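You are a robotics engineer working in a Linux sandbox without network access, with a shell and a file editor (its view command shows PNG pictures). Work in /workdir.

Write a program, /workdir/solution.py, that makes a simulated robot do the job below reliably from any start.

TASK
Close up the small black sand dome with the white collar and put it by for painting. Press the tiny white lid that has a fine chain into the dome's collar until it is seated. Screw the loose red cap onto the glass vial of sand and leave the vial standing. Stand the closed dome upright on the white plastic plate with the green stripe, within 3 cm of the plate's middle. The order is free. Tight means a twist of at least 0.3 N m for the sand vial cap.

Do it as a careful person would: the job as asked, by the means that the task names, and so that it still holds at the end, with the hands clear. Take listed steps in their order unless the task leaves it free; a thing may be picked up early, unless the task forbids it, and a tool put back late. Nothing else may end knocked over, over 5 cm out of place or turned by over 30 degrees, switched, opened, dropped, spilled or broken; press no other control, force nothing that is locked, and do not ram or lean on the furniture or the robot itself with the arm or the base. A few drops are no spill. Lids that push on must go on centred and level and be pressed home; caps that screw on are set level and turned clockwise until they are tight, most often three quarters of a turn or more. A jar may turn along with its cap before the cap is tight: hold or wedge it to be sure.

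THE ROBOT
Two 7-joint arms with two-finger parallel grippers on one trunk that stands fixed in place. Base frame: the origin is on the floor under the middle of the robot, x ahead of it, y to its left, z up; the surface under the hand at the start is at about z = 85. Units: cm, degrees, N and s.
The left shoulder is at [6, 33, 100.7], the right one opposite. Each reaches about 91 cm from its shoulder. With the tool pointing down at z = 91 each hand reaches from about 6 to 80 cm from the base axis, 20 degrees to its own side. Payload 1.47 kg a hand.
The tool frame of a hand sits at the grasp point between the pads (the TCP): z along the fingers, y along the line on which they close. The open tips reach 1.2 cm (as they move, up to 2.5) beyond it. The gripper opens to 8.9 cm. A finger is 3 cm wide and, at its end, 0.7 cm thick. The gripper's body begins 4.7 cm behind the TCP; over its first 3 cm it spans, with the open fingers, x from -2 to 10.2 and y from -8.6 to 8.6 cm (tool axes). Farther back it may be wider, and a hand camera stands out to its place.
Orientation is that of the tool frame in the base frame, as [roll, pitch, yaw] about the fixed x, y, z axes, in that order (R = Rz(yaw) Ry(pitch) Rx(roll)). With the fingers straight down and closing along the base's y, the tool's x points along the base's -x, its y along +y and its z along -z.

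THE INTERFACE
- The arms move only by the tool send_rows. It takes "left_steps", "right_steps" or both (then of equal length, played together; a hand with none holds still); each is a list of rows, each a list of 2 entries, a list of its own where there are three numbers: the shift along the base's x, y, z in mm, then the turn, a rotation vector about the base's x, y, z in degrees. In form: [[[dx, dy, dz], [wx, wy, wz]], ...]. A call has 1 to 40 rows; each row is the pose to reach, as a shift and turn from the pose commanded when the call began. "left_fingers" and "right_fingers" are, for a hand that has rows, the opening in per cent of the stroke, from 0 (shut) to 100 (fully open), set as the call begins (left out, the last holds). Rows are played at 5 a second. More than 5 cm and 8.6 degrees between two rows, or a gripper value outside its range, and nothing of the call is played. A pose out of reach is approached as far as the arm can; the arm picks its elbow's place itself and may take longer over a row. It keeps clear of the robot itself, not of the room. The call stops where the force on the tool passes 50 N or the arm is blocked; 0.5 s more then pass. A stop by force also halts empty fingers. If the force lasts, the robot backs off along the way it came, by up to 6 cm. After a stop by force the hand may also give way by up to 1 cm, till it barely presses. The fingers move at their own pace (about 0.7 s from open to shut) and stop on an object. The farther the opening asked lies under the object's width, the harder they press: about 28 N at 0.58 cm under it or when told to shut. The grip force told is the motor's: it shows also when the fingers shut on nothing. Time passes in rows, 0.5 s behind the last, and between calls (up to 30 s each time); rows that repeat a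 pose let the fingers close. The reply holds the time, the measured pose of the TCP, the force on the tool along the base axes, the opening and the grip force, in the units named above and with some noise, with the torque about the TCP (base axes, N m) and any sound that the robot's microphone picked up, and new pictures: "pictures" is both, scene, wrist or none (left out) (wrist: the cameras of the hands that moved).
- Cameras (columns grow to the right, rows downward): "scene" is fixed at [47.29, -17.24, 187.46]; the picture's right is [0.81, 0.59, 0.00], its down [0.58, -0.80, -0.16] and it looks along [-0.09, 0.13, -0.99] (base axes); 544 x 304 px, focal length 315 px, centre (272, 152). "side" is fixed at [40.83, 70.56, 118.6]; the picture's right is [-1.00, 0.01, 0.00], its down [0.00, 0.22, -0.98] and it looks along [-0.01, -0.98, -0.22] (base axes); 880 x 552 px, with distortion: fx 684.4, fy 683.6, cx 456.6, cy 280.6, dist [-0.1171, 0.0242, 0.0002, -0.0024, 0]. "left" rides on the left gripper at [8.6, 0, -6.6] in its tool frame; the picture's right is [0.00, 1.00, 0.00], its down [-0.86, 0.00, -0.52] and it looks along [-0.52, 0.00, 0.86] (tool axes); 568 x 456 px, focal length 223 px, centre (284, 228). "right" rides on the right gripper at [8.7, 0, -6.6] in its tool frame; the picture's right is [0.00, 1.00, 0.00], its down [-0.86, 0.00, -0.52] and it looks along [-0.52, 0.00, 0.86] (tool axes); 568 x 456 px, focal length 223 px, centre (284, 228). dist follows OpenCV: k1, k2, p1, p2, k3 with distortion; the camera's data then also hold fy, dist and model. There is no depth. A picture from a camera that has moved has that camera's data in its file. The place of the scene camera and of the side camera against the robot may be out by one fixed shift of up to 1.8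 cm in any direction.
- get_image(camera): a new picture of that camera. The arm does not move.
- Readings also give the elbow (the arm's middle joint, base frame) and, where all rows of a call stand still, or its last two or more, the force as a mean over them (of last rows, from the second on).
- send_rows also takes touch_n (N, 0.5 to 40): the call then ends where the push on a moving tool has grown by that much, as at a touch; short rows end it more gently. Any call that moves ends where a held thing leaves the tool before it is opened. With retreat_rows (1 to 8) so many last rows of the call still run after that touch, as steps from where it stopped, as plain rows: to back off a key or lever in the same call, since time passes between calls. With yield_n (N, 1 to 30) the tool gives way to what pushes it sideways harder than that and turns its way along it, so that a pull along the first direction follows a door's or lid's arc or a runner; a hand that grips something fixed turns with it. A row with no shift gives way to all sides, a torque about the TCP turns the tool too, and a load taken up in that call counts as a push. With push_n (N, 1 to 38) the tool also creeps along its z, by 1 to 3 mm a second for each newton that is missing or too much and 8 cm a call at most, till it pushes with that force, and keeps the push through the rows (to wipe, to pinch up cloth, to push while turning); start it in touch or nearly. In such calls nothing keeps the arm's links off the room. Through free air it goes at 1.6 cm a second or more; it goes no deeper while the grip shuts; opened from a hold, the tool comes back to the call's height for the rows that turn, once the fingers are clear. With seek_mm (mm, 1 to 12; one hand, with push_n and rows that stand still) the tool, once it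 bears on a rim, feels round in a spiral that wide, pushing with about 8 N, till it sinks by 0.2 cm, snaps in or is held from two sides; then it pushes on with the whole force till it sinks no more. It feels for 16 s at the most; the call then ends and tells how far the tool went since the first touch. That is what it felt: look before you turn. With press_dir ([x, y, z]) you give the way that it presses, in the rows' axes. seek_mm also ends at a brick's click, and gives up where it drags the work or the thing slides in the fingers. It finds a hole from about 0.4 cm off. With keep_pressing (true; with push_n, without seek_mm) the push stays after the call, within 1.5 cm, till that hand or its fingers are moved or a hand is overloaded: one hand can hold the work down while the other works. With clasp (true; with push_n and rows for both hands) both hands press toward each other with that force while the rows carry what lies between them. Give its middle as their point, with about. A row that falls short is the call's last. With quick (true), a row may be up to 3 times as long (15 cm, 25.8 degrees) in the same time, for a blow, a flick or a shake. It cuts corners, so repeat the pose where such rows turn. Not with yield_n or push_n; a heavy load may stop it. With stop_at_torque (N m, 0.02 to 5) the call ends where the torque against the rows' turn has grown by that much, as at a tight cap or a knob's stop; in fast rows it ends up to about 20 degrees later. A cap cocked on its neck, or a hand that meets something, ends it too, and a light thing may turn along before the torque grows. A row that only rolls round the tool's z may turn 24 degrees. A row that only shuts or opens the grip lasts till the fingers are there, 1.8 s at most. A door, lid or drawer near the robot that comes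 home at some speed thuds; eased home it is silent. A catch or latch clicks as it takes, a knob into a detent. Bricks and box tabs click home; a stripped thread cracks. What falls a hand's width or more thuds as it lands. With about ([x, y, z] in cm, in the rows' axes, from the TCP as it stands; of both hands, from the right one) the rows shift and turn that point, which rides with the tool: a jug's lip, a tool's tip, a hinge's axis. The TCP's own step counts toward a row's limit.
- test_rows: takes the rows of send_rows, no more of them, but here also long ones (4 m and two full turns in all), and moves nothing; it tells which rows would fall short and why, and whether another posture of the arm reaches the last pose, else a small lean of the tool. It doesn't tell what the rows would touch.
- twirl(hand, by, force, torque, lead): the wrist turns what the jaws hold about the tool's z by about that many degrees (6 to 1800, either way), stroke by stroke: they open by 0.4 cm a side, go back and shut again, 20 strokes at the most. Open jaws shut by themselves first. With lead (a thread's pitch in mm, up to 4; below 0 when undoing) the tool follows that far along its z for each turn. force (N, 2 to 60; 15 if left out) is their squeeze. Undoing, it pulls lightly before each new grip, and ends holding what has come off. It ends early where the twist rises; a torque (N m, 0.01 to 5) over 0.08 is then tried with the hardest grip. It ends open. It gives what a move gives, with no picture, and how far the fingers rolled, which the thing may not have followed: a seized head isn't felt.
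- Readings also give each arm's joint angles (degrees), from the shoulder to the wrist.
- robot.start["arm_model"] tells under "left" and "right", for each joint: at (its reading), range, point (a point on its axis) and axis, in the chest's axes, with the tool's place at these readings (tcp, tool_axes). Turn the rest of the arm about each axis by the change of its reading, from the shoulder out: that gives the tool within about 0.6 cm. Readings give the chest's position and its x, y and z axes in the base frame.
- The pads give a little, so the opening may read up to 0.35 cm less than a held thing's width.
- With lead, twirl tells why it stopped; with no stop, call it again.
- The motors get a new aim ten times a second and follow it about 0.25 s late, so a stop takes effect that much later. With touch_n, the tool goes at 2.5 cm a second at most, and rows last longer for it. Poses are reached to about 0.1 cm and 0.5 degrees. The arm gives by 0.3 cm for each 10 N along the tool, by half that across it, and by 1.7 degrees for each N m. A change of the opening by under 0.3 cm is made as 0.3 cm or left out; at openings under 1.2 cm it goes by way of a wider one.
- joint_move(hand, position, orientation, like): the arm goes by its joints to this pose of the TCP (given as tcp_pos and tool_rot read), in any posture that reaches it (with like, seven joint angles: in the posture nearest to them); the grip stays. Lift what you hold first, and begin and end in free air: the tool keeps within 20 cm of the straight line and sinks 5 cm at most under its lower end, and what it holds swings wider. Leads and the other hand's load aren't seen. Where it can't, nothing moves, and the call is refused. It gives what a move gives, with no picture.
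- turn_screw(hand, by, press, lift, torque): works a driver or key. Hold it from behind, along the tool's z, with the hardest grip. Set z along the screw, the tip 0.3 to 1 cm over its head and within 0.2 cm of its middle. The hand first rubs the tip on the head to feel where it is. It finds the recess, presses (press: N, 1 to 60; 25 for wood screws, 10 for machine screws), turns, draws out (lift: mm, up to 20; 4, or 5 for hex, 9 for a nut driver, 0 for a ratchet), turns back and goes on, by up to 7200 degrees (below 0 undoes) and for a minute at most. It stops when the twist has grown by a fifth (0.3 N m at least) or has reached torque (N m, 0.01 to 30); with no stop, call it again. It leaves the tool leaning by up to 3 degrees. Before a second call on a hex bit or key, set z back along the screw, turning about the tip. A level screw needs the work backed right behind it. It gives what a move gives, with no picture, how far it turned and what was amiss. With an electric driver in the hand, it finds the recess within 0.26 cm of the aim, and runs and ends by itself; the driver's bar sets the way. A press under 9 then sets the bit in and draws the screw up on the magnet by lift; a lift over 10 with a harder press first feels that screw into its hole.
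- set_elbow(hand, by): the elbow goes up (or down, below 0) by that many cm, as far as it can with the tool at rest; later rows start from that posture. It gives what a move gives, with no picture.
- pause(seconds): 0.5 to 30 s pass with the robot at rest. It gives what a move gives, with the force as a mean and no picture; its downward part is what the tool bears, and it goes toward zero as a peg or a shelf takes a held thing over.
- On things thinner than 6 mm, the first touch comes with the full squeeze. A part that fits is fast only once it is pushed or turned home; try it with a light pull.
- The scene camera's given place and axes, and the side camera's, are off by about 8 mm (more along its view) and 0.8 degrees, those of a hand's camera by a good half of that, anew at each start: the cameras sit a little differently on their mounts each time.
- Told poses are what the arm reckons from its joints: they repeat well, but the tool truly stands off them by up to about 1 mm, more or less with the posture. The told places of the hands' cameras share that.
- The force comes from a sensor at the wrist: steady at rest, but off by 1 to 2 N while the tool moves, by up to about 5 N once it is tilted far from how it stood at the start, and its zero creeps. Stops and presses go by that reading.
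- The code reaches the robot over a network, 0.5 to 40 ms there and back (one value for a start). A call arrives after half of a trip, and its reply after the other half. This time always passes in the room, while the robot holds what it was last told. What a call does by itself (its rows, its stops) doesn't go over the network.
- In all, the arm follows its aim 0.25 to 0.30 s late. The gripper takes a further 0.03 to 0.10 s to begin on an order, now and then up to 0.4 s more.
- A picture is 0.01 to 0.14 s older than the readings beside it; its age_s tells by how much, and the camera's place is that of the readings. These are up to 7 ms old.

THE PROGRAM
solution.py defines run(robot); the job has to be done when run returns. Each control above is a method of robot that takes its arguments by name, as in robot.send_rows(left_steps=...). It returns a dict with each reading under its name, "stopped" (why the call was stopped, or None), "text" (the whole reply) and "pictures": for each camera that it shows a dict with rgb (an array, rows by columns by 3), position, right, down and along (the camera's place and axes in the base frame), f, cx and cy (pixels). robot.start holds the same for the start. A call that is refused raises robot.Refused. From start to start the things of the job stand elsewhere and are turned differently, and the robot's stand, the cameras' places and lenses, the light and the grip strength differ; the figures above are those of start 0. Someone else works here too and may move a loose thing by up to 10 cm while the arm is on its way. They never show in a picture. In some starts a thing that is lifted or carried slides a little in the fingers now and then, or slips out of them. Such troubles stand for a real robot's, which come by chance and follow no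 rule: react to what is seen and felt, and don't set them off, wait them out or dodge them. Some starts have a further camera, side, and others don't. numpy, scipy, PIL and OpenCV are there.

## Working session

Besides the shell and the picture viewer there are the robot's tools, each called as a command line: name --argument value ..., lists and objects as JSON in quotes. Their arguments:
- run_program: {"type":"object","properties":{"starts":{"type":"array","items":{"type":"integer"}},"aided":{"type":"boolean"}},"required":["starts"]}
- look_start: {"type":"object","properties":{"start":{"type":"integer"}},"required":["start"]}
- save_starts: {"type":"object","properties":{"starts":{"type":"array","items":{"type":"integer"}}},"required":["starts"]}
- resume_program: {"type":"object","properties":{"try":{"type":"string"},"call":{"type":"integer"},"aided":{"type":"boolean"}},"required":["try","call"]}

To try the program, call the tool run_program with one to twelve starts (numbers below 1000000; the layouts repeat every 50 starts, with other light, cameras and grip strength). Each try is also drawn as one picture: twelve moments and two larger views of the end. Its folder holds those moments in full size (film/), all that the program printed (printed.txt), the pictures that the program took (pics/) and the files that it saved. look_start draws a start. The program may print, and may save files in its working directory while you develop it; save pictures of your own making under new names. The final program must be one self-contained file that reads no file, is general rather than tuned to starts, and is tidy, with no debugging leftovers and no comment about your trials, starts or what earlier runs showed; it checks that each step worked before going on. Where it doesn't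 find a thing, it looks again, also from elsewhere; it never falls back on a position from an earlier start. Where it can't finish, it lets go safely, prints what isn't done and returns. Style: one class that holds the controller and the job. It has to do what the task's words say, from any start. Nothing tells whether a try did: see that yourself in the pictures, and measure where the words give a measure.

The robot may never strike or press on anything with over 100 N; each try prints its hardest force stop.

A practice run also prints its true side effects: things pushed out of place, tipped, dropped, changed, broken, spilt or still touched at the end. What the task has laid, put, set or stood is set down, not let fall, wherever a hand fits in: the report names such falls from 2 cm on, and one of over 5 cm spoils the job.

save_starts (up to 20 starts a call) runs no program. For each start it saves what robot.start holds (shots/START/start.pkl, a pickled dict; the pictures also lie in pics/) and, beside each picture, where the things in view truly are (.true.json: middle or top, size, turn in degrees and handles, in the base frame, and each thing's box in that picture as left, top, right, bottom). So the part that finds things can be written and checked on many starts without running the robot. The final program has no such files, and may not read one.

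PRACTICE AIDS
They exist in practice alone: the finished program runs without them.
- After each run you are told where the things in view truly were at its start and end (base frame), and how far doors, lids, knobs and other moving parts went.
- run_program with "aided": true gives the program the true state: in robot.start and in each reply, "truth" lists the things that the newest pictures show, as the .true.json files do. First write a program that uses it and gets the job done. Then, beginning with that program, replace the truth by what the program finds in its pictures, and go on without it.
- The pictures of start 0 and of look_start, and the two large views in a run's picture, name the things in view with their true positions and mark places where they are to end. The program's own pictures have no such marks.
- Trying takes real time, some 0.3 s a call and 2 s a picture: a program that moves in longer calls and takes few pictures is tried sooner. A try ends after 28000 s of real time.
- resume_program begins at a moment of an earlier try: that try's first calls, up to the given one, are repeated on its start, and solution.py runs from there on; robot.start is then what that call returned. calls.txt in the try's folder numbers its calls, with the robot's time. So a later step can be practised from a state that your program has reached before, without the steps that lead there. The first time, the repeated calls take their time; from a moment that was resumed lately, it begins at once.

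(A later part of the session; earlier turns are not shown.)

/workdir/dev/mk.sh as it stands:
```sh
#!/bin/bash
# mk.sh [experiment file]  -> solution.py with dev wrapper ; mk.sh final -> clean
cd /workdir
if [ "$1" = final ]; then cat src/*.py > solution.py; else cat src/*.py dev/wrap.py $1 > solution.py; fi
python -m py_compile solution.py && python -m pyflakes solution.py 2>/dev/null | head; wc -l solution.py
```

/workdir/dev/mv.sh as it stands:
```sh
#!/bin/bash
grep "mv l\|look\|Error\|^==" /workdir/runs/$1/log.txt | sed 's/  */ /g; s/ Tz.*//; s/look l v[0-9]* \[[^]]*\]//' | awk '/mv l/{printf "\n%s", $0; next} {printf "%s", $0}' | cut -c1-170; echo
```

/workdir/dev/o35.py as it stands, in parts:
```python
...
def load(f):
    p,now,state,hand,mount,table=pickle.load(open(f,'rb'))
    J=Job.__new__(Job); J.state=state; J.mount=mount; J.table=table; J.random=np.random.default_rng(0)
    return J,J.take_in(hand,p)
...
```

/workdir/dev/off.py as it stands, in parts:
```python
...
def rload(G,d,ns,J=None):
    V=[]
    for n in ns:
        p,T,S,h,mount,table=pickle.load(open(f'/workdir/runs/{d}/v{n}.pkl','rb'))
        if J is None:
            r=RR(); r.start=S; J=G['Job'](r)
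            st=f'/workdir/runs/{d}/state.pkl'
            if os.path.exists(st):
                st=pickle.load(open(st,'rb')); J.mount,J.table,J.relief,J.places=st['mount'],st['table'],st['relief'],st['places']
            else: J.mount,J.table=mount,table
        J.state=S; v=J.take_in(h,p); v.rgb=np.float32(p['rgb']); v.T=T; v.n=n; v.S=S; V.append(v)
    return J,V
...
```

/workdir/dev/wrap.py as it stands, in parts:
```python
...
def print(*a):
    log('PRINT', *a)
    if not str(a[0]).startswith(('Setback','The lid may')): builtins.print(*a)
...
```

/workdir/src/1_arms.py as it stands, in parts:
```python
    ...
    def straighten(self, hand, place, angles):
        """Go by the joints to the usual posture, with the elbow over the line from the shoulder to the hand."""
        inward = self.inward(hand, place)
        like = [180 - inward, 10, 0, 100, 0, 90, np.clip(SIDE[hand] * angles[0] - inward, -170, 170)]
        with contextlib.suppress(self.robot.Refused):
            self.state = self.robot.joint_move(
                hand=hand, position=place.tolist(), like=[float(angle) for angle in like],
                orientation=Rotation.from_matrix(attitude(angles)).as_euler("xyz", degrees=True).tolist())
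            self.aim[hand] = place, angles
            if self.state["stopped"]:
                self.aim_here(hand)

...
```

run_program --starts '[223,214,226,87,204,219,218,229]' --aided true

```text
start 223: the program ran to its end; ended at 810 s after 335 calls; force stops 0; side effects: none; picture: runs/095_start223/film.png
truly, at the start (base frame, cm): sand dome middle [36.7, 10.9, 87.2], turned 145.0 degrees; sand vial middle [51.9, -27.5, 88.3], turned 21.0 degrees; styrene plate middle [37.0, -11.6, 85.2], turned 8.0 degrees; sand vial cap middle [51.0, -18.0, 85.5], turned -90.0 degrees; brass wire offcut middle [56.0, 1.5, 85.2], turned -88.0 degrees; pin vice middle [56.7, -10.3, 85.4], turned 84.0 degrees; fine paint brush middle [59.9, -22.3, 85.3], turned 82.0 degrees; steam dome middle [69.4, 15.6, 89.4], turned -124.0 degrees; ruled memo pad middle [64.7, 18.5, 85.2], turned -128.0 degrees
truly, at the end (base frame, cm): sand dome middle [37.0, -11.6, 87.5], turned 136.0 degrees; sand vial middle [51.9, -38.0, 88.3], turned 4.0 degrees; styrene plate middle [37.0, -11.6, 85.2], turned 8.0 degrees; sand vial cap middle [51.9, -38.0, 91.4], turned -88.0 degrees; raw lid casting middle [58.0, 58.5, 85.7], turned -90.0 degrees; lid blank middle [58.0, 49.0, 85.5], turned -90.0 degrees; lid blank middle [59.5, 53.5, 85.5], turned -90.0 degrees; raw lid casting middle [59.5, 62.5, 85.7], turned -90.0 degrees; needle file middle [56.7, 38.5, 85.1], turned -86.0 degrees; mixing cup middle [61.0, 67.5, 87.4], turned -90.0 degrees; sanding block middle [61.0, -40.0, 86.5], turned -82.0 degrees; bench rag middle [64.3, -57.3, 85.1], its own corners [[56.7, -49.6, 85.1], [57.8, -65.4, 85.2], [71.5, -64.7, 85.1], [70.4, -49.0, 85.1]], 100%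 lying open; part-a bottle cap middle [71.5, 50.0, 95.8], turned -80.0 degrees; silicone lid mould middle [63.0, 40.0, 86.6], turned -90.0 degrees; stirring stick middle [65.0, 58.5, 85.1], turned -82.0 degrees; part-b bottle cap middle [73.0, 56.5, 95.8], turned -80.0 degrees
truly, parts that move: parts box lid turns from 0 (shut) to 105 (open) degrees: -0 at the start, -0 to -0 on the way, -0 at the end; smokebox door turns from 0 (shut) to 100 (open) degrees: 0 at the start, 0 to 0 on the way, 0 at the end; first driving wheels turns from 0 (shut) to 360 (open) degrees: -0 at the start, -0 to -0 on the way, -0 at the end; bench lamp switch turns from -24 (shut) to 24 (open) degrees: 24 at the start, 24 to 24 on the way, 24 at the end; near coupling rod turns from 0 (shut) to 360 (open) degrees: 0 at the start, 0 to 0 on the way, 0 at the end; lid chain toggle turns from 0 (shut) to 110 (open) degrees: -9.2 at the start, -34.1 to 18.1 on the way, 1.5 at the end; first lid chain link turns from 0 (shut) to 110 (open) degrees: -49.1 at the start, -64.4 to -49.1 on the way, -49.2 at the end; leading wheels turns from 0 (shut) to 360 (open) degrees: -0 at the start, -0 to -0 on the way, -0 at the end
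vial set at [ 52. -38.]
The lid snapped in and stands 0.68 cm over the collar.
The cap holds against a twist of 0.38 N m.
The dome stands 0.1 cm from the plate's middle.
All done.

start 214: the program ran to its end; ended at 930 s after 385 calls; force stops 0; side effects: none; picture: runs/095_start214/film.png
truly, at the start (base frame, cm): sand dome middle [31.0, 1.3, 87.2], turned -70.0 degrees; sand vial middle [34.0, -19.1, 88.3], turned 54.0 degrees; styrene plate middle [36.2, -12.1, 85.2], turned -3.0 degrees; brass wire offcut middle [51.0, -3.5, 85.2], turned -88.0 degrees; sand vial cap middle [46.0, -23.0, 85.5], turned -90.0 degrees; steam dome middle [64.4, 10.6, 89.4], turned -124.0 degrees; ruled memo pad middle [59.7, 13.5, 85.2], turned -128.0 degrees; red marking pen middle [58.7, 22.6, 85.3], turned 136.0 degrees; chained dome lid middle [63.6, 16.3, 86.0], turned 19.0 degrees; glue cap middle [67.2, 18.7, 92.0], turned -78.0 degrees; pin vice middle [51.7, -15.3, 85.4], turned 84.0 degrees; small parts bag middle [62.4, 21.4, 85.2]; fine paint brush middle [54.9, -27.3, 85.3], turned 82.0 degrees; needle file middle [51.7, 33.5, 85.1], turned -86.0 degrees; glue bottle middle [67.2, 18.7, 89.1], turned -78.0 degrees; cement brush cap middle [70.6, 13.7, 88.3], turned -94.0 degrees
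truly, at the end (base frame, cm): sand dome middle [36.1, -11.9, 87.5], turned -64.0 degrees; sand vial middle [33.9, -19.1, 88.3], turned 55.0 degrees; styrene plate middle [36.2, -12.1, 85.2], turned -3.0 degrees; raw lid casting middle [53.0, 53.5, 85.7], turned -90.0 degrees; raw lid casting middle [54.5, 57.5, 85.7], turned -90.0 degrees; lid blank middle [54.5, 48.5, 85.5], turned -90.0 degrees; lid blank middle [53.0, 44.0, 85.5], turned -90.0 degrees; mixing cup middle [56.0, 62.5, 87.4], turned -90.0 degrees; sanding block middle [56.0, -45.0, 86.5], turned -82.0 degrees; part-a bottle cap middle [66.5, 45.0, 95.8], turned -80.0 degrees; stirring stick middle [60.0, 53.5, 85.1], turned -82.0 degrees; part-b bottle cap middle [68.0, 51.5, 95.8], turned -80.0 degrees; bench rag middle [59.3, -62.3, 85.1], its own corners [[51.7, -54.6, 85.1], [52.8, -70.4, 85.2], [66.5, -69.7, 85.1], [65.4, -54.0, 85.1]], 100% lying open; needle file middle [51.7, 33.5, 85.1], turned -86.0 degrees; sand vial cap middle [33.9, -19.1, 91.4], turned -101.0 degrees; silicone lid mould middle [58.0, 35.0, 86.6], turned -90.0 degrees
truly, parts that move: parts box lid turns from 0 (shut) to 105 (open) degrees: -0 at the start, -0 to -0 on the way, -0 at the end; smokebox door turns from 0 (shut) to 100 (open) degrees: 0 at the start, 0 to 0 on the way, 0 at the end; locomotive bell turns from 0 (shut) to 50 (open) degrees: 0 at the start, 0 to 0 on the way, 0 at the end; leading wheels turns from 0 (shut) to 360 (open) degrees: -0 at the start, -0 to -0 on the way, -0 at the end; lid chain toggle turns from 0 (shut) to 110 (open) degrees: -9.2 at the start, -9.8 to 34.8 on the way, 0.4 at the end; first lid chain link turns from 0 (shut) to 110 (open) degrees: -48.6 at the start, -49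 to -48.6 on the way, -48.8 at the end; second lid chain link turns from 0 (shut) to 110 (open) degrees: 0 at the start, 0 to 0 on the way, -0 at the end
dome set at [ 28.5 -30. ]
The lid snapped in and stands 0.66 cm over the collar.
The cap holds against a twist of 0.39 N m.
The dome stands 0.0 cm from the plate's middle.
All done.

start 226: the program ran to its end; ended at 6127 s after 2457 calls; force stops 0; side effects: resin b tipped; sand vial tipped; sand vial was pushed out of place; resin b was pushed out of place; picture: runs/095_start226/film.png
truly, at the start (base frame, cm): sand dome middle [34.3, -0.4, 87.2], turned 158.0 degrees; sand vial middle [31.6, 10.3, 88.3], turned 170.0 degrees; styrene plate middle [34.1, -23.0, 85.2], turned -141.0 degrees; sand vial cap middle [46.0, -18.0, 85.5], turned -90.0 degrees; pin vice middle [51.7, -10.3, 85.4], turned 84.0 degrees; ruled memo pad middle [59.7, 18.5, 85.2], turned -128.0 degrees; steam dome middle [64.4, 15.6, 89.4], turned -124.0 degrees; red marking pen middle [58.7, 27.6, 85.3], turned 136.0 degrees; glue cap middle [67.2, 23.7, 92.0], turned -78.0 degrees; fine paint brush middle [54.9, -22.3, 85.3], turned 82.0 degrees; chained dome lid middle [63.6, 21.3, 86.0], turned 19.0 degrees; needle file middle [51.7, 38.5, 85.1], turned -86.0 degrees; engine black jar lid middle [65.0, -13.0, 88.8], turned -90.0 degrees; small parts bag middle [62.4, 26.4, 85.2]; soft dusting brush middle [59.5, -24.0, 85.5], turned 96.0 degrees; glue bottle middle [67.2, 23.7, 89.1], turned -78.0 degrees
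truly, at the end (base frame, cm): sand dome middle [34.2, -23.0, 87.5], turned 164.0 degrees; sand vial middle [30.3, 15.0, 86.4], turned -165.0 degrees; styrene plate middle [34.1, -23.0, 85.2], turned -141.0 degrees; raw lid casting middle [53.0, 58.5, 85.7], turned -90.0 degrees; lid blank middle [53.0, 49.0, 85.5], turned -90.0 degrees; lid blank middle [54.5, 53.5, 85.5], turned -90.0 degrees; raw lid casting middle [54.5, 62.5, 85.7], turned -90.0 degrees; mixing cup middle [56.0, 67.5, 87.4], turned -90.0 degrees; needle file middle [51.7, 38.5, 85.1], turned -86.0 degrees; sanding block middle [56.0, -40.0, 86.5], turned -82.0 degrees; part-a bottle cap middle [66.5, 50.0, 95.8], turned -80.0 degrees; chained dome lid middle [34.1, -23.0, 89.5], turned -118.0 degrees; bench rag middle [59.3, -57.3, 85.1], its own corners [[51.7, -49.6, 85.1], [52.8, -65.4, 85.2], [66.5, -64.7, 85.1], [65.4, -49.0, 85.1]], 100% lying open; stirring stick middle [60.0, 58.5, 85.1], turned -82.0 degrees; silicone lid mould middle [58.0, 40.0, 86.6], turned -90.0 degrees; kitchen scale tare button middle [54.5, 77.5, 86.9], slid to -0.0 (shut 0.0, open 0.2)
truly, parts that move: bench lamp switch turns from -24 (shut) to 24 (open) degrees: 24 at the start, 24 to 24 on the way, 24 at the end; parts box lid turns from 0 (shut) to 105 (open) degrees: -0 at the start, -0 to -0 on the way, -0 at the end; smokebox door turns from 0 (shut) to 100 (open) degrees: 0 at the start, 0 to 0 on the way, 0 at the end; first driving wheels turns from 0 (shut) to 360 (open) degrees: -0 at the start, -0 to -0 on the way, -0 at the end; leading wheels turns from 0 (shut) to 360 (open) degrees: -0 at the start, -0 to -0 on the way, -0 at the end; lid chain toggle turns from 0 (shut) to 110 (open) degrees: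 -9.2 at the start, -42.3 to 16.5 on the way, -40.4 at the end; pressure pot vent valve turns from 0 (shut) to 90 (open) degrees: 0 at the start, 0 to 0 on the way, 0 at the end; pressure pot latch turns from 0 (shut) to 60 (open) degrees: 0 at the start, 0 to 0 on the way, 0 at the end
dome set at [29. 22.]
The lid snapped in and stands 0.67 cm over the collar.
The dome stands 0.0 cm from the plate's middle.
Not done: the vial's cap is not tight.

start 87: the program ran to its end; ended at 1828 s after 853 calls; force stops 0; side effects: none; picture: runs/095_start87/film.png
truly, at the start (base frame, cm): sand dome middle [39.1, 5.7, 87.2], turned -45.0 degrees; sand vial middle [41.2, -9.2, 88.3], turned 11.0 degrees; styrene plate middle [31.5, -31.1, 85.2], turned 25.0 degrees; sand vial cap middle [46.0, -18.0, 85.5], turned -90.0 degrees; pin vice middle [51.7, -10.3, 85.4], turned 84.0 degrees; fine paint brush middle [54.9, -22.3, 85.3], turned 82.0 degrees; soft dusting brush middle [59.5, -24.0, 85.5], turned 96.0 degrees; engine black jar lid middle [65.0, -13.0, 88.8], turned -90.0 degrees; steam dome middle [64.4, 15.6, 89.4], turned -124.0 degrees; ruled memo pad middle [59.7, 18.5, 85.2], turned -128.0 degrees; engine black paint jar middle [65.0, -13.0, 87.0], turned -90.0 degrees; glue cap middle [67.2, 23.7, 92.0], turned -78.0 degrees; sanding block middle [56.0, -40.0, 86.5], turned -82.0 degrees; red marking pen middle [58.7, 27.6, 85.3], turned 136.0 degrees; chained dome lid middle [63.6, 21.3, 86.0], turned 19.0 degrees; small parts bag middle [62.4, 26.4, 85.2]
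truly, at the end (base frame, cm): sand dome middle [31.6, -31.0, 87.5], turned -43.0 degrees; sand vial middle [41.2, -9.2, 88.3], turned 11.0 degrees; styrene plate middle [31.5, -31.1, 85.2], turned 25.0 degrees; chained dome lid middle [31.6, -31.1, 89.5], turned -122.0 degrees; raw lid casting middle [53.0, 58.5, 85.7], turned -90.0 degrees; lid blank middle [53.0, 49.0, 85.5], turned -90.0 degrees; lid blank middle [54.5, 53.5, 85.5], turned -90.0 degrees; raw lid casting middle [54.5, 62.5, 85.7], turned -90.0 degrees; mixing cup middle [56.0, 67.5, 87.4], turned -90.0 degrees; needle file middle [51.7, 38.5, 85.1], turned -86.0 degrees; sanding block middle [56.0, -40.0, 86.5], turned -82.0 degrees; part-a bottle cap middle [66.5, 50.0, 95.8], turned -80.0 degrees; bench rag middle [59.3, -57.3, 85.1], its own corners [[51.7, -49.6, 85.1], [52.8, -65.4, 85.2], [66.5, -64.7, 85.1], [65.4, -49.0, 85.1]], 100% lying open; stirring stick middle [60.0, 58.5, 85.1], turned -82.0 degrees; part-b bottle cap middle [68.0, 56.5, 95.8], turned -80.0 degrees; silicone lid mould middle [58.0, 40.0, 86.6], turned -90.0 degrees
truly, parts that move: bench lamp switch turns from -24 (shut) to 24 (open) degrees: 24 at the start, 24 to 24 on the way, 24 at the end; parts box lid turns from 0 (shut) to 105 (open) degrees: -0 at the start, -0 to -0 on the way, -0 at the end; first driving wheels turns from 0 (shut) to 360 (open) degrees: -0 at the start, -0 to -0 on the way, -0 at the end; leading wheels turns from 0 (shut) to 360 (open) degrees: -0 at the start, -0 to -0 on the way, -0 at the end; smokebox door turns from 0 (shut) to 100 (open) degrees: 0 at the start, 0 to 0 on the way, 0 at the end; lid chain toggle turns from 0 (shut) to 110 (open) degrees: -9.2 at the start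, -73.5 to 28.7 on the way, 0.3 at the end
dome set at [28.6 -8. ]
The lid snapped in and stands 0.66 cm over the collar.
The cap holds against a twist of 0.40 N m.
The dome stands 0.1 cm from the plate's middle.
All done.

start 204: the program ran to its end; ended at 1014 s after 422 calls; force stops 0; side effects: none; picture: runs/095_start204/film.png
truly, at the start (base frame, cm): sand dome middle [54.8, 8.5, 87.2], turned -120.0 degrees; sand vial middle [42.8, -21.9, 88.3], turned 72.0 degrees; styrene plate middle [44.4, -5.7, 85.2], turned 5.0 degrees; sand vial cap middle [56.0, -18.0, 85.5], turned -90.0 degrees; brass wire offcut middle [61.0, 1.5, 85.2], turned -88.0 degrees; pin vice middle [61.7, -10.3, 85.4], turned 84.0 degrees; fine paint brush middle [64.9, -22.4, 85.3], turned 82.0 degrees; ruled memo pad middle [69.7, 18.5, 85.2], turned -128.0 degrees
truly, at the end (base frame, cm): sand dome middle [44.6, -5.6, 87.5], turned -97.0 degrees; sand vial middle [42.9, -21.8, 88.3], turned 72.0 degrees; styrene plate middle [44.4, -5.7, 85.2], turned 5.0 degrees; sand vial cap middle [42.9, -21.8, 91.4], turned -113.0 degrees; needle file middle [61.7, 38.5, 85.1], turned -86.0 degrees
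truly, parts that move: lid chain toggle turns from 0 (shut) to 110 (open) degrees: -9.2 at the start, -61.7 to 13.7 on the way, -0 at the end; locomotive bell turns from 0 (shut) to 50 (open) degrees: 0 at the start, 0 to 0 on the way, 0 at the end; smokebox door turns from 0 (shut) to 100 (open) degrees: 0 at the start, 0 to 0 on the way, 0 at the end; first driving wheels turns from 0 (shut) to 360 (open) degrees: -0 at the start, -0 to -0 on the way, -0 at the end; parts box lid turns from 0 (shut) to 105 (open) degrees: -0 at the start, -0 to -0 on the way, -0 at the end; first lid chain link turns from 0 (shut) to 110 (open) degrees: -45 at the start, -45.3 to -23.8 on the way, -42.8 at the end
dome set at [ 52. -28.]
The lid snapped in and stands 0.64 cm over the collar.
The cap holds against a twist of 0.39 N m.
The dome stands 0.2 cm from the plate's middle.
All done.

start 219: the program ran to its end; ended at 1091 s after 447 calls; force stops 0; side effects: none; picture: runs/095_start219/film.png
truly, at the start (base frame, cm): sand dome middle [41.2, 9.4, 87.2], turned -169.0 degrees; sand vial middle [46.1, 17.9, 88.3], turned 99.0 degrees; styrene plate middle [42.3, -8.2, 85.2], turned -163.0 degrees; sand vial cap middle [51.0, -18.0, 85.5], turned -90.0 degrees; needle file middle [56.7, 38.5, 85.1], turned -86.0 degrees; pin vice middle [56.7, -10.3, 85.4], turned 84.0 degrees; red marking pen middle [63.7, 27.6, 85.3], turned 136.0 degrees; brass wire offcut middle [56.0, 1.5, 85.2], turned -88.0 degrees; ruled memo pad middle [64.7, 18.5, 85.2], turned -128.0 degrees; lid chain toggle middle [66.9, 20.4, 85.6], turned to -9.2 degrees (shut 0.0, open 110.0); silicone lid mould middle [63.0, 40.0, 86.6], turned -90.0 degrees; steam dome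 middle [69.4, 15.6, 89.4], turned -124.0 degrees; glue cap middle [72.2, 23.7, 92.0], turned -78.0 degrees; small parts bag middle [67.4, 26.4, 85.2]; chained dome lid middle [68.6, 21.3, 86.0], turned 19.0 degrees; fine paint brush middle [59.9, -22.3, 85.3], turned 82.0 degrees
truly, at the end (base frame, cm): sand dome middle [42.4, -7.8, 87.5], turned -177.0 degrees; sand vial middle [46.2, 18.3, 88.3], turned 98.0 degrees; styrene plate middle [42.3, -8.2, 85.2], turned -163.0 degrees; needle file middle [56.7, 38.5, 85.1], turned -86.0 degrees; sanding block middle [61.0, -40.0, 86.5], turned -82.0 degrees; bench rag middle [64.3, -57.3, 85.1], its own corners [[56.7, -49.6, 85.1], [57.8, -65.4, 85.2], [71.5, -64.7, 85.1], [70.4, -49.0, 85.1]], 100% lying open; sand vial cap middle [46.2, 18.3, 91.4], turned -72.0 degrees
truly, parts that move: lid chain toggle turns from 0 (shut) to 110 (open) degrees: -9.2 at the start, -33.3 to 10.2 on the way, -0.1 at the end; parts box lid turns from 0 (shut) to 105 (open) degrees: -0 at the start, -0 to -0 on the way, -0 at the end; locomotive bell turns from 0 (shut) to 50 (open) degrees: 0 at the start, 0 to 0 on the way, 0 at the end; smokebox door turns from 0 (shut) to 100 (open) degrees: 0 at the start, 0 to 0 on the way, 0 at the end; first driving wheels turns from 0 (shut) to 360 (open) degrees: -0 at the start, -0 to -0 on the way, -0 at the end; leading wheels turns from 0 (shut) to 360 (open) degrees: -0 at the start, -0 to -0 on the way, -0 at the end
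dome set at [50. 28.]
The lid snapped in and stands 0.65 cm over the collar.
The cap holds against a twist of 0.39 N m.
The dome stands 0.4 cm from the plate's middle.
All done.

start 218: the program ran to its end; ended at 914 s after 382 calls; force stops 0; side effects: none; picture: runs/095_start218/film.png
truly, at the start (base frame, cm): sand dome middle [40.3, 7.2, 87.2], turned -152.0 degrees; sand vial middle [56.3, -30.1, 88.3], turned -57.0 degrees; styrene plate middle [43.5, -34.0, 85.2], turned -87.0 degrees; sand vial cap middle [56.0, -23.0, 85.5], turned -90.0 degrees; fine paint brush middle [64.9, -27.4, 85.3], turned 82.0 degrees; pin vice middle [61.7, -15.3, 85.4], turned 84.0 degrees; brass wire offcut middle [61.0, -3.5, 85.2], turned -88.0 degrees; sanding block middle [66.0, -45.0, 86.5], turned -82.0 degrees; soft dusting brush middle [69.5, -29.0, 85.5], turned 96.0 degrees
truly, at the end (base frame, cm): sand dome middle [43.5, -34.0, 87.5], turned -162.0 degrees; sand vial middle [46.9, -12.0, 88.3], turned -65.0 degrees; styrene plate middle [43.5, -34.0, 85.2], turned -87.0 degrees; raw lid casting middle [63.0, 53.5, 85.7], turned -90.0 degrees; lid blank middle [63.0, 44.0, 85.5], turned -90.0 degrees; raw lid casting middle [64.5, 57.5, 85.7], turned -90.0 degrees; lid blank middle [64.5, 48.5, 85.5], turned -90.0 degrees; mixing cup middle [66.0, 62.5, 87.4], turned -90.0 degrees; sanding block middle [66.0, -45.0, 86.5], turned -82.0 degrees
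truly, parts that move: lid chain toggle turns from 0 (shut) to 110 (open) degrees: -9.2 at the start, -35 to 9.8 on the way, -7.9 at the end; smokebox door turns from 0 (shut) to 100 (open) degrees: 0 at the start, 0 to 0 on the way, 0 at the end; locomotive bell turns from 0 (shut) to 50 (open) degrees: 0 at the start, 0 to 0 on the way, 0 at the end; bench lamp switch turns from -24 (shut) to 24 (open) degrees: 24 at the start, 24 to 24 on the way, 24 at the end; parts box lid turns from 0 (shut) to 105 (open) degrees: -0 at the start, -0 to -0 on the way, -0 at the end; first lid chain link turns from 0 (shut) to 110 (open) degrees: -44.9 at the start, -64 to -44.9 on the way, -45.2 at the end
vial set at [ 48.1 -46. ]
The lid snapped in and stands 0.70 cm over the collar.
The cap holds against a twist of 0.40 N m.
The dome stands 0.1 cm from the plate's middle.
All done.

start 229: the program ran to its end; ended at 3410 s after 1480 calls; force stops 0; side effects: none; picture: runs/095_start229/film.png
truly, at the start (base frame, cm): sand dome middle [56.2, 11.1, 87.2], turned 106.0 degrees; sand vial middle [48.4, -20.7, 88.3], turned -62.0 degrees; styrene plate middle [42.5, 11.6, 85.2], turned -81.0 degrees; sand vial cap middle [56.0, -13.0, 85.5], turned -90.0 degrees; pin vice middle [61.7, -5.3, 85.4], turned 84.0 degrees; ruled memo pad middle [69.7, 23.5, 85.2], turned -128.0 degrees; steam dome middle [74.4, 20.6, 89.4], turned -124.0 degrees; red marking pen middle [68.7, 32.6, 85.3], turned 136.0 degrees
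truly, at the end (base frame, cm): sand dome middle [68.1, 2.8, 87.2], turned 107.0 degrees; sand vial middle [48.4, -20.6, 88.3], turned -62.0 degrees; styrene plate middle [42.5, 11.6, 85.2], turned -81.0 degrees; lid blank middle [63.0, 54.0, 85.5], turned -90.0 degrees; needle file middle [61.7, 43.5, 85.1], turned -86.0 degrees; raw lid casting middle [63.0, 63.5, 85.7], turned -90.0 degrees; lid blank middle [64.5, 58.5, 85.5], turned -90.0 degrees; sand vial cap middle [48.4, -20.6, 91.4], turned -4.0 degrees; raw lid casting middle [64.5, 67.5, 85.7], turned -90.0 degrees
truly, parts that move: locomotive bell turns from 0 (shut) to 50 (open) degrees: 0 at the start, 0 to 0 on the way, 0 at the end; smokebox door turns from 0 (shut) to 100 (open) degrees: 0 at the start, 0 to 0 on the way, 0 at the end; lid chain toggle turns from 0 (shut) to 110 (open) degrees: -9.2 at the start, -9.2 to -9.2 on the way, -9.2 at the end; near coupling rod turns from 0 (shut) to 360 (open) degrees: 0 at the start, 0 to 0 on the way, 0 at the end; first driving wheels turns from 0 (shut) to 360 (open) degrees: -0 at the start, -0 to -0 on the way, -0 at the end; bench lamp switch turns from -24 (shut) to 24 (open) degrees: 24 at the start, 24 to 24 on the way, 24 at the end
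dome set at [63.  9.]
The cap holds against a twist of 0.38 N m.
Not done: the dome is not closed; the dome does not stand on the plate.
```

```bash
cd /workdir; dev/mk.sh final; for s in 223 214 226 87 204 219 218 229; do echo "== $s"; grep -h "PRINT Setback\|SETUP" runs/095_start$s/log.txt | cut -c1-130 | sort | uniq -c; grep -h SHORT runs/095_start$s/log.txt | sed 's/.*(row [0-9]*: //' | cut -c1-40 | sort | uniq -c | head -5; done; f=runs/095_start226/log.txt; n=$(grep -n "vial \[[^]]*\] tilt=[1-9][0-9]" $f | head -1 | cut -d: -f1); echo first tipped at line $n; sed -n "$((n-42)),$((n))p" $f | sed 's/\[plate[^]]*\][^]]*\]//; s/\[toggle.*//; s/\[cap[^]]*\][^]]*\]//' | cut -c1-200
```

```text
1363 solution.py
== 223
      1       SHORT 103 ['left hand out of reach
      1       SHORT 115 ['right hand out of reac
      1       SHORT 13 ['left hand out of reach,
      1       SHORT 16 ['left hand out of reach,
      1       SHORT 187 ['left hand out of reach
== 214
      1       SHORT 103 ['right hand out of reac
      1       SHORT 117 ['right hand out of reac
      1       SHORT 119 ['left hand out of reach
      1       SHORT 122 ['left hand out of reach
      1       SHORT 125 ['left hand out of reach
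== 226
      4 PRINT Setback: the vial has been moved
     15 PRINT Setback: the vial is not to be found
      1       SHORT 1016 ['right hand out of rea
      1       SHORT 1019 ['right hand out of rea
      1       SHORT 1022 ['right hand out of rea
      1       SHORT 1027 ['right hand out of rea
      1       SHORT 1032 ['left hand out of reac
== 87
      1 PRINT Setback: stopped in row 16 (left hand): the held thing left the tool; the commanded pose is now the measured one
      1 PRINT Setback: stopped in row 5 (left hand): the held thing left the tool; the commanded pose is now the measured one
      5 PRINT Setback: the dome is not where it was
      1 PRINT Setback: the left hand fell short
      1       SHORT 10 ['left hand out of reach,
      1       SHORT 102 ['left hand out of reach
      1       SHORT 105 ['left hand out of reach
      1       SHORT 108 ['left hand out of reach
      1       SHORT 112 ['left hand out of reach
== 204
      1       SHORT 10 ['left hand out of reach,
      1       SHORT 13 ['left hand out of reach,
      1       SHORT 137 ['left hand out of reach
      1       SHORT 16 ['left hand out of reach,
      1       SHORT 2 ['right hand out of reach,
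== 219
      1 PRINT Setback: the fingers missed the cap
      1       SHORT 11 ['left hand out of reach,
      1       SHORT 110 ['right hand out of reac
      1       SHORT 113 ['right hand out of reac
      1       SHORT 129 ['right hand out of reac
      1       SHORT 138 ['right hand out of reac
== 218
      1       SHORT 103 ['left hand out of reach
      1       SHORT 117 ['right hand out of reac
      1       SHORT 14 ['left hand out of reach,
      1       SHORT 193 ['left hand out of reach
      1       SHORT 2 ['right hand out of reach,
== 229
      1 PRINT Setback: stopped in row 12 (right hand): the held thing left the tool; the commanded pose is now the measured one
     40 PRINT Setback: the dome is out of reach
      1       SHORT 1017 ['right hand out of rea
      1       SHORT 1020 ['right hand out of rea
      1       SHORT 1035 ['left hand out of reac
      1       SHORT 1051 ['right hand out of rea
      1       SHORT 1054 ['right hand out of rea
first tipped at line 56
    look l v15 [ 44.   2. 109. 100. -25.   0.] [dome [34.3, -0.4, 87.2] tilt=0] [vial [31.6, 10.3, 88.3] tilt=0]   [lid [63.6, 21.3, 86.0] tilt=76]
  >survey(right) #15 t=24
       set_elbow [ 45 -53 -45 112 -36 108 -88] [  -6  -29  -23  115  -11   93 -117] [-4.3, 34.1, 128.58] 1.6000000000000014
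      SHORT 17 ['left hand out of reach, approached as far as the arm can: row 1']
    look r v19 [ 46.  -24.  109.1 -10.    0.    0. ] [dome [34.3, -0.4, 87.2] tilt=0] [vial [31.6, 10.3, 88.3] tilt=0]  
    look r v21 [ 62.  -26.  109.1 -70.  -25.    0. ] [dome [34.3, -0.4, 87.2] tilt=0] [vial [31.6, 10.3, 88.3] tilt=0]  
    look r v23 [ 60.  -10.  109.1 -30.   10.    0. ] [dome [34.3, -0.4, 87.2] tilt=0] [vial [31.6, 10.3, 88.3] tilt=0]  
    look r v25 [  52.   -16.   109.1 -150.   -10.     0. ] [dome [34.3, -0.4, 87.2] tilt=0] [vial [31.6, 10.3, 88.3] tilt=0]  
    look r v27 [  44.    -2.   109.1 -100.   -25.     0. ] [dome [34.3, -0.4, 87.2] tilt=0] [vial [31.6, 10.3, 88.3] tilt=0]  
  <find((<v5>,<v7>,<v9>,<v12>..),dome) = ((0.42,[34.36 -0.3  89.4   0.    0.  ]),(0.03,[84.13 18.58 89.91  0.    0.  ]),(0.02,[22.4  23.08 89.28  0.    0.  ]),(0.02,[ 24.68 -25.65  89.32   0.     0.  
  <find((<v5>,<v7>,<v9>,<v12>..),vial) = ((0.10,[66.94 26.42 84.96  0.    0.  ]),(0.09,[31.68 10.44 84.94  0.    0.  ]),(0.06,[68.6  33.98 84.97  0.    0.  ]),(0.06,[63.15 51.52 84.95  0.    0.  ])..)
  <find((<v5>,<v7>,<v9>,<v12>..),cap) = ((0.36,[ 46.07 -17.95  85.57   0.     0.  ]),(0.01,[ 56.68  30.04  86.41 228.95  90.  ]),(0.01,[ 58.19  28.59  86.4  227.89  90.  ])) (2.2s)
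  <find((<v5>,<v7>,<v9>,<v12>..),plate) = ((0.88,[ 34.4  -22.8   85.37]),(0.29,[82.   13.8  85.37]),(0.25,[56.8  20.4  85.37]),(0.20,[ 61.6  -54.    85.37])..) (0.4s)
<take_stock = True (41.4s)
>locate(right,dome) #27 t=64
  >inspect(right,dome,[34.36 -0.3  89.4   0.    0.  ]) #27 t=64
    look r v29 [ 36.7  -2.2  94.5 -40.    0.    0. ] [dome [34.3, -0.4, 87.2] tilt=0] [vial [31.6, 10.3, 88.3] tilt=0]   [lid [63.6, 21.3, 86.0] tilt=76]
    look r v31 [  32.9   -2.9   94.5 -120.     0.     0. ] [dome [34.3, -0.4, 87.2] tilt=0] [vial [31.6, 10.3, 88.3] tilt=0]  
    look r v33 [  31.5    0.7   94.5 -200.     0.     0. ] [dome [34.3, -0.4, 87.2] tilt=0] [vial [31.6, 10.3, 88.3] tilt=0]  
    look r v35 [  34.9    2.7   94.5 -280.     0.     0. ] [dome [34.3, -0.4, 87.2] tilt=0] [vial [31.6, 10.3, 88.3] tilt=0]   [lid [63.6, 21.3, 86.0] tilt=76]
    <find((<v29>,<v31>,<v33>,<v35>),dome,[34.36 -0.3 ],13) = ((0.50,[34.37 -0.3  89.32  0.    0.  ])) (0.3s)
  <inspect = [34.37 -0.3  89.32  0.    0.  ] (0.7s)
<locate = [34.37 -0.3  89.32  0.    0.  ] (0.9s)
>pick(right,dome,[34.37 -0.3  89.32  0.    0.  ]) #35 t=103
  <choose(right,6.02,grasps) = ([34.37 -0.3  88.38],[-92.  -0.   0.],0.19) (0.1s)
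  >confirm(right,dome,[34.37 -0.3  89.32  0.    0.  ]) #37 t=111
    look r v38 [ 34.4  -0.3  94.2 -92.   -0.    0. ] [dome [34.3, -0.4, 87.2] tilt=0] [vial [31.6, 10.3, 88.3] tilt=0]   [lid [63.6, 21.3, 86.0] tilt=76]
    climb ([34.43 -0.45 89.28  0.    0.  ],0.39)
  mv r #39 [34.36, -0.3, 88.82] [-92.  -0.   0.] F [-0.2, 0.4, 0.1] Tz 0.0 g 6.0 0.0    
  mv r #40 [34.38, -0.31, 88.35] [-92.  -0.   0.] F [0.4, 0.7, -0.1] Tz 0.0 g 6.0 0.0    
  holds dome True 4.11 18.4
<pick = <v> (0.6s)
>lay(right,(([29.   22.   84.97],0))) #42 t=121
  <choose(right,6.02,<27>) = ([29.   22.   88.36],[-90.   0.   0.],0.01) (0.0s)
  mv r #44 [29.0, 22.03, 88.4] [-90.  -0.  -0.] F [0.0, 0.6, 0.2] Tz 0.01 g 4.11 18.4 stop   
  >let_go(right) #44 t=128
>stand_clear() #46 t=132
       joint_move [   8  -33  -31  115  -17   94 -111] [ -36  -26   -2  115   -1   91 -128] [-0.8, -28.2, 129.29] 1.6999999999999886
<stand_clear = True (0.0s)
PRINT dome set at [29. 22.]
>take_stock() #48 t=140
  >survey(left) #48 t=140
    look l v50 [ 46.  24. 109.  10.   0.   0.] [dome [29.0, 21.9, 87.2] tilt=0] [vial [30.3, 15.0, 86.4] tilt=90]  [lid [63.6, 21.3, 86.0] tilt=76]
```

```bash
cd /workdir && awk '/dome set at/{f=1} f' runs/095_start229/log.txt | grep -v "joint_move\|set_elbow\|look [lr] \|survey\|let_go\|unwind" | sed -n 1,60p | cut -c1-210
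```

```text
PRINT dome set at [63.  9.]
>take_stock() #47 t=138
  <find((<v49>,<v51>,<v53>,<v55>..),dome) = ((0.65,[63.07  9.19 89.3   0.    0.  ]),(0.05,[ 27.07 -26.86  89.33   0.     0.  ]),(0.04,[27.97 27.13 89.77  0.    0.  ]),(0.03,[80.05 23.07 89.35  0.    0.  ])..) (
  <find((<v49>,<v51>,<v53>,<v55>..),vial) = ((0.29,[ 48.4  -20.72  84.92   0.     0.  ]),(0.07,[77.53 31.85 85.01  0.    0.  ]),(0.06,[74.69 -7.52 84.99  0.    0.  ]),(0.06,[77.08 31.46 84.98  0.    0.  ])..) (
  <find((<v49>,<v51>,<v53>,<v55>..),cap) = ((0.36,[ 56.03 -12.97  85.53   0.     0.  ]),(0.00,[ 62.84 -30.94  86.47 357.66  90.  ]),(-0.00,[ 66.47  35.09  86.45 229.13  90.  ])) (2.1s)
  <find((<v49>,<v51>,<v53>,<v55>..),plate) = ((0.89,[42.6  11.6  85.43]),(0.26,[ 67.8  -48.2   85.43]),(0.24,[66.8  25.2  85.43]),(0.19,[72.8  20.8  85.43])..) (0.4s)
<take_stock = True (39.4s)
>close_dome() #69 t=190
  >locate(left,dome) #69 t=190
    >inspect(left,dome,[63.07  9.19 89.3   0.    0.  ]) #71 t=219
      <find((<v73>,<v75>,<v77>,<v79>),dome,[63.07  9.19],13) = ((0.63,[68.04  2.89 89.33  0.    0.  ])) (0.4s)
      <find((<v81>,<v83>,<v85>,<v87>),dome,[68.04  2.89],13) = ((0.57,[68.05  2.9  89.36  0.    0.  ])) (0.4s)
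    <inspect = [68.05  2.9  89.36  0.    0.  ] (1.7s)
  <locate = [68.05  2.9  89.36  0.    0.  ] (1.9s)
  <shows([68.05  2.9  89.36],white) = False (0.0s)
  >lid_on_dome([68.05  2.9  89.36],False) #87 t=249
  >locate(left,vial) #87 t=249
    >inspect(left,vial,[ 48.4  -20.72  84.92   0.     0.  ]) #87 t=249
      <find((<v89>,<v91>,<v93>),vial,[ 48.4  -20.72],13) = ((0.14,[ 48.34 -20.65  84.9    0.     0.  ])) (0.5s)
    <inspect = [ 48.34 -20.65  84.9    0.     0.  ] (0.8s)
  <locate = [ 48.34 -20.65  84.9    0.     0.  ] (1.0s)
  >dome_hindrance() #93 t=260
    <choose(left,2.50,(([68.05  2.9  92.09],[280   0   0],0))) = (None,None,inf) (0.0s)
    >watch_posts([68.05  2.9  89.39]) #93 t=260
      <choose(right,0,<88>) = ([58.23 -0.53 93.1 ],[-195    0  -55],0.00) (0.1s)
      <choose(right,0,<24>) = ([63.53 -6.47 93.1 ],[-150    0  -55],0.17) (0.0s)
    <watch_posts = ((([58.23 -0.53 93.1 ],[-195    0  -55]),([63.53 -6.47 93.1 ],[-150    0  -55])),0.17) (0.1s)
  <dome_hindrance = inf (0.4s)
  >make_way(dome_hindrance) #93 t=260
    >free_spots(right,[68.05  2.9  89.36  0.    0.  ],30) #93 t=260
    <free_spots = <30> (0.1s)
    >dome_hindrance() #93 t=260
      <choose(left,2.50,(([47.   -6.   92.09],[280   0   0],0))) = ([47.   -6.   92.09],[280   0   0],0.00) (0.0s)
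      >watch_posts([47.   -6.   89.39]) #93 t=260
        <choose(right,0,<88>) = ([37.18 -9.43 93.1 ],[-195    0  -55],0.00) (0.1s)
        <choose(right,0,<24>) = ([ 40.92 -14.44  93.1 ],[-160    0  -55],0.50) (0.0s)
      <watch_posts = ((([37.18 -9.43 93.1 ],[-195    0  -55]),([ 40.92 -14.44  93.1 ],[-160    0  -55])),0.50) (0.2s)
    <dome_hindrance = 0.25 (0.5s)
    >dome_hindrance() #93 t=260
      <choose(left,2.50,(([50.   -3.   92.09],[280   0   0],0))) = ([50.   -3.   92.09],[280   0   0],0.00) (0.0s)
      >watch_posts([50.   -3.   89.39]) #93 t=260
        <choose(right,0,<88>) = ([40.18 -6.43 93.1 ],[-195    0  -55],0.00) (0.1s)
        <choose(right,0,<24>) = ([ 48.06 -13.22  93.1 ],[-135    0  -55],0.33) (0.0s)
      <watch_posts = ((([40.18 -6.43 93.1 ],[-195    0  -55]),([ 48.06 -13.22  93.1 ],[-135    0  -55])),0.33) (0.2s)
    <dome_hindrance = 0.17 (0.5s)
    >dome_hindrance() #93 t=260
      <choose(left,2.50,(([44.   -9.   92.09],[280   0   0],0))) = ([44.   -9.   92.09],[280   0   0],0.00) (0.0s)
      >watch_posts([44.   -9.   89.39]) #93 t=260
        <choose(right,0,<88>) = ([ 34.51 -13.27  93.1 ],[-190    0  -55],0.17) (0.1s)
        <choose(right,0,<24>) = ([ 40.31 -18.73  93.1 ],[-145    0  -55],0.00) (0.0s)
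      <watch_posts = ((([ 34.51 -13.27  93.1 ],[-190    0  -55]),([ 40.31 -18.73  93.1 ],[-145    0  -55])),0.17) (0.2s)
    <dome_hindrance = 0.08 (0.5s)
    >dome_hindrance() #93 t=260
      <choose(left,2.50,(([47.   -3.   92.09],[280   0   0],0))) = ([47.   -3.   92.09],[280   0   0],0.00) (0.0s)
      >watch_posts([47.   -3.   89.39]) #93 t=260
        <choose(right,0,<88>) = ([37.18 -6.43 93.1 ],[-195    0  -55],0.00) (0.1s)
        <choose(right,0,<24>) = ([ 42.48 -12.37  93.1 ],[-150    0  -55],0.17) (0.0s)
      <watch_posts = ((([37.18 -6.43 93.1 ],[-195    0  -55]),([ 42.48 -12.37  93.1 ],[-150    0  -55])),0.17) (0.2s)
    <dome_hindrance = 0.08 (0.5s)
    >dome_hindrance() #93 t=260
```

```bash
cd /workdir && echo "-- inspected in 226"; grep -o ">inspect([a-z]*,vial,\[[ 0-9.-]*" runs/095_start226/log.txt | sed 's/\[ */[/' | awk -F'[][ ]+' '{printf "%s %.0f %.0f\n",$1,$2,$3}' | sort | uniq -c | sort -k1nr | head -14
echo "-- SHORT by call type"; for s in 223 214 226 87 204 219 218 229; do d=runs/095_start$s; grep -o "SHORT [0-9]*" $d/log.txt | cut -d' ' -f2 | while read n; do awk -v n=$n '$1==n{print $4}' $d/calls.txt; done; done | sort | uniq -c
grep -h SHORT runs/095_start*/log.txt | grep -v "can: row [0-9]*'\]" | cut -c1-190 | head
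echo "-- 87"; grep -n -B7 "PRINT Setback: the dome is not\|PRINT Setback: the left" runs/095_start87/log.txt | grep -v SHORT | sed 's/\[plate[^]]*\][^]]*\]//; s/\[toggle.*//; s/\[cap[^]]*\][^]]*\]//; s/\[vial[^]]*\][^]]*\]//' | cut -c1-190 | head -60
```

```text
-- inspected in 226
     54 >inspect(left,vial, 69 34
     36 >inspect(left,vial, 67 27
     26 >inspect(left,vial, 33 14
     25 >inspect(right,vial, 33 14
     21 >inspect(left,vial, 67 26
      8 >inspect(right,vial, 30 13
      7 >inspect(left,vial, 30 13
      5 >inspect(left,vial, 31 14
      4 >inspect(right,vial, 31 14
      4 >inspect(right,vial, 61 -43
      3 >inspect(left,vial, 30 15
      3 >inspect(left,vial, 31 13
      2 >inspect(left,vial, 30 14
      2 >inspect(right,vial, 30 14
-- SHORT by call type
      2 send_rows
    570 set_elbow
      SHORT 180 ['left hand out of reach, approached as far as the arm can: row 14 (row 14: joint 3, 7 at its end (1 is at the shoulder); short by 0.9 cm and 1.0 degrees)']
      SHORT 285 ['left hand out of reach, approached as far as the arm can: row 6 (row 6: joint 3, 7 at its end (1 is at the shoulder); short by 0.3 cm and 3.0 degrees)']
-- 87
272-left_tool_rot: [164.5, 12.8, 99.6]
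273-left_contact_force: [-0.2, 0.0, -0.4]
274-left_ft_torque: [-0.01, -0.05, 0.0]
275-left_finger_gap: 1.4
276-left_finger_force: 16
277-    !thread_lid Setback('the left hand fell short') #180
278-  !close_dome Setback('the left hand fell short') #180
279:PRINT Setback: the left hand fell short
--
556-        climb ([27.38 -7.59 89.34  0.    0.  ],0.39)
557-        climb ([27.35 -7.48 89.25  0.    0.  ],0.45)
558-        climb ([27.26 -7.55 89.26  0.    0.  ],0.33)
559-        !align Setback('the dome is not where it was') #382
560-      !thread_lid Setback('the dome is not where it was') #382
561-    !centre_lid Setback('the dome is not where it was') #382
562-  !close_dome Setback('the dome is not where it was') #382
563:PRINT Setback: the dome is not where it was
--
756-    >align((<v477>,<v475>,<v478>),[27.45 -7.52 89.35]) #478 t=1081
757-      climb ([27.38 -7.43 89.32  0.    0.  ],0.29)
758-      climb ([27.32 -7.28 89.19  0.    0.  ],0.37)
759-      climb ([27.3  -7.42 89.27  0.    0.  ],0.23)
760-      !align Setback('the dome is not where it was') #478
761-    !thread_lid Setback('the dome is not where it was') #478
762-  !close_dome Setback('the dome is not where it was') #478
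763:PRINT Setback: the dome is not where it was
--
857-    >align((<v531>,<v529>,<v532>),[27.51 -7.57 89.35]) #532 t=1188
858-      climb ([27.6  -7.53 89.36  0.    0.  ],0.36)
859-      climb ([27.54 -7.38 89.25  0.    0.  ],0.47)
860-      climb ([27.43 -7.48 89.19  0.    0.  ],0.29)
861-      !align Setback('the dome is not where it was') #532
862-    !thread_lid Setback('the dome is not where it was') #532
863-  !close_dome Setback('the dome is not where it was') #532
864:PRINT Setback: the dome is not where it was
--
958-    >align((<v583>,<v581>,<v584>),[27.63 -7.47 89.35]) #584 t=1286
959-      climb ([27.6  -7.45 89.38  0.    0.  ],0.35)
960-      climb ([27.52 -7.27 89.24  0.    0.  ],0.45)
961-      climb ([27.46 -7.42 89.24  0.    0.  ],0.28)
962-      !align Setback('the dome is not where it was') #584
963-    !thread_lid Setback('the dome is not where it was') #584
964-  !close_dome Setback('the dome is not where it was') #584
965:PRINT Setback: the dome is not where it was
--
1059-    >align((<v635>,<v633>,<v636>),[27.6  -7.41 89.35]) #636 t=1387
1060-      climb ([27.51 -7.42 89.33  0.    0.  ],0.34)
1061-      climb ([27.48 -7.31 89.25  0.    0.  ],0.48)
1062-      climb ([27.46 -7.41 89.29  0.    0.  ],0.22)
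1063-      !align Setback('the dome is not where it was') #636
1064-    !thread_lid Setback('the dome is not where it was') #636
1065-  !close_dome Setback('the dome is not where it was') #636
1066:PRINT Setback: the dome is not where it was
```

```bash
cd /workdir && cat > /tmp/bis.py <<'EOF'
import re,pickle,numpy as np,cv2
d='/workdir/runs/095_start226/'
ns=[int(m[1]) for l in open(d+'log.txt') if (m:=re.search(r'look l v(\d+) \[ 62\.  *26\. ',l))]
print(ns)
T=[]
for n in ns:
    p=pickle.load(open(d+f'v{n}.pkl','rb'))[0]
    q=np.array([68,54,90])-p['position']; u=p['cx']+p['f']*(q@p['right'])/(q@p['along']); v=p['cy']+p['f']*(q@p['down'])/(q@p['along'])
    im=cv2.copyMakeBorder(np.ascontiguousarray(p['rgb'][...,::-1]),200,200,200,200,0)[int(v)+110:int(v)+290,int(u)+110:int(u)+290].copy()
    if im.shape[:2]!=(180,180): im=cv2.resize(np.ascontiguousarray(p['rgb'][...,::-1]),(180,180))
    cv2.putText(im,str(n),(3,15),0,0.5,(0,255,255),1); T.append(im)
while len(T)%6: T.append(T[0]*0)
cv2.imwrite('/tmp/bis.png',np.vstack([np.hstack(T[i:i+6]) for i in range(0,len(T),6)]))
EOF
python /tmp/bis.py
```

```text
[7, 52, 243, 500, 620, 739, 862, 981, 1101, 1220, 1340, 1417, 1530, 1602, 1690, 1810, 1882, 1999, 2113, 2228, 2302, 2388]
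```

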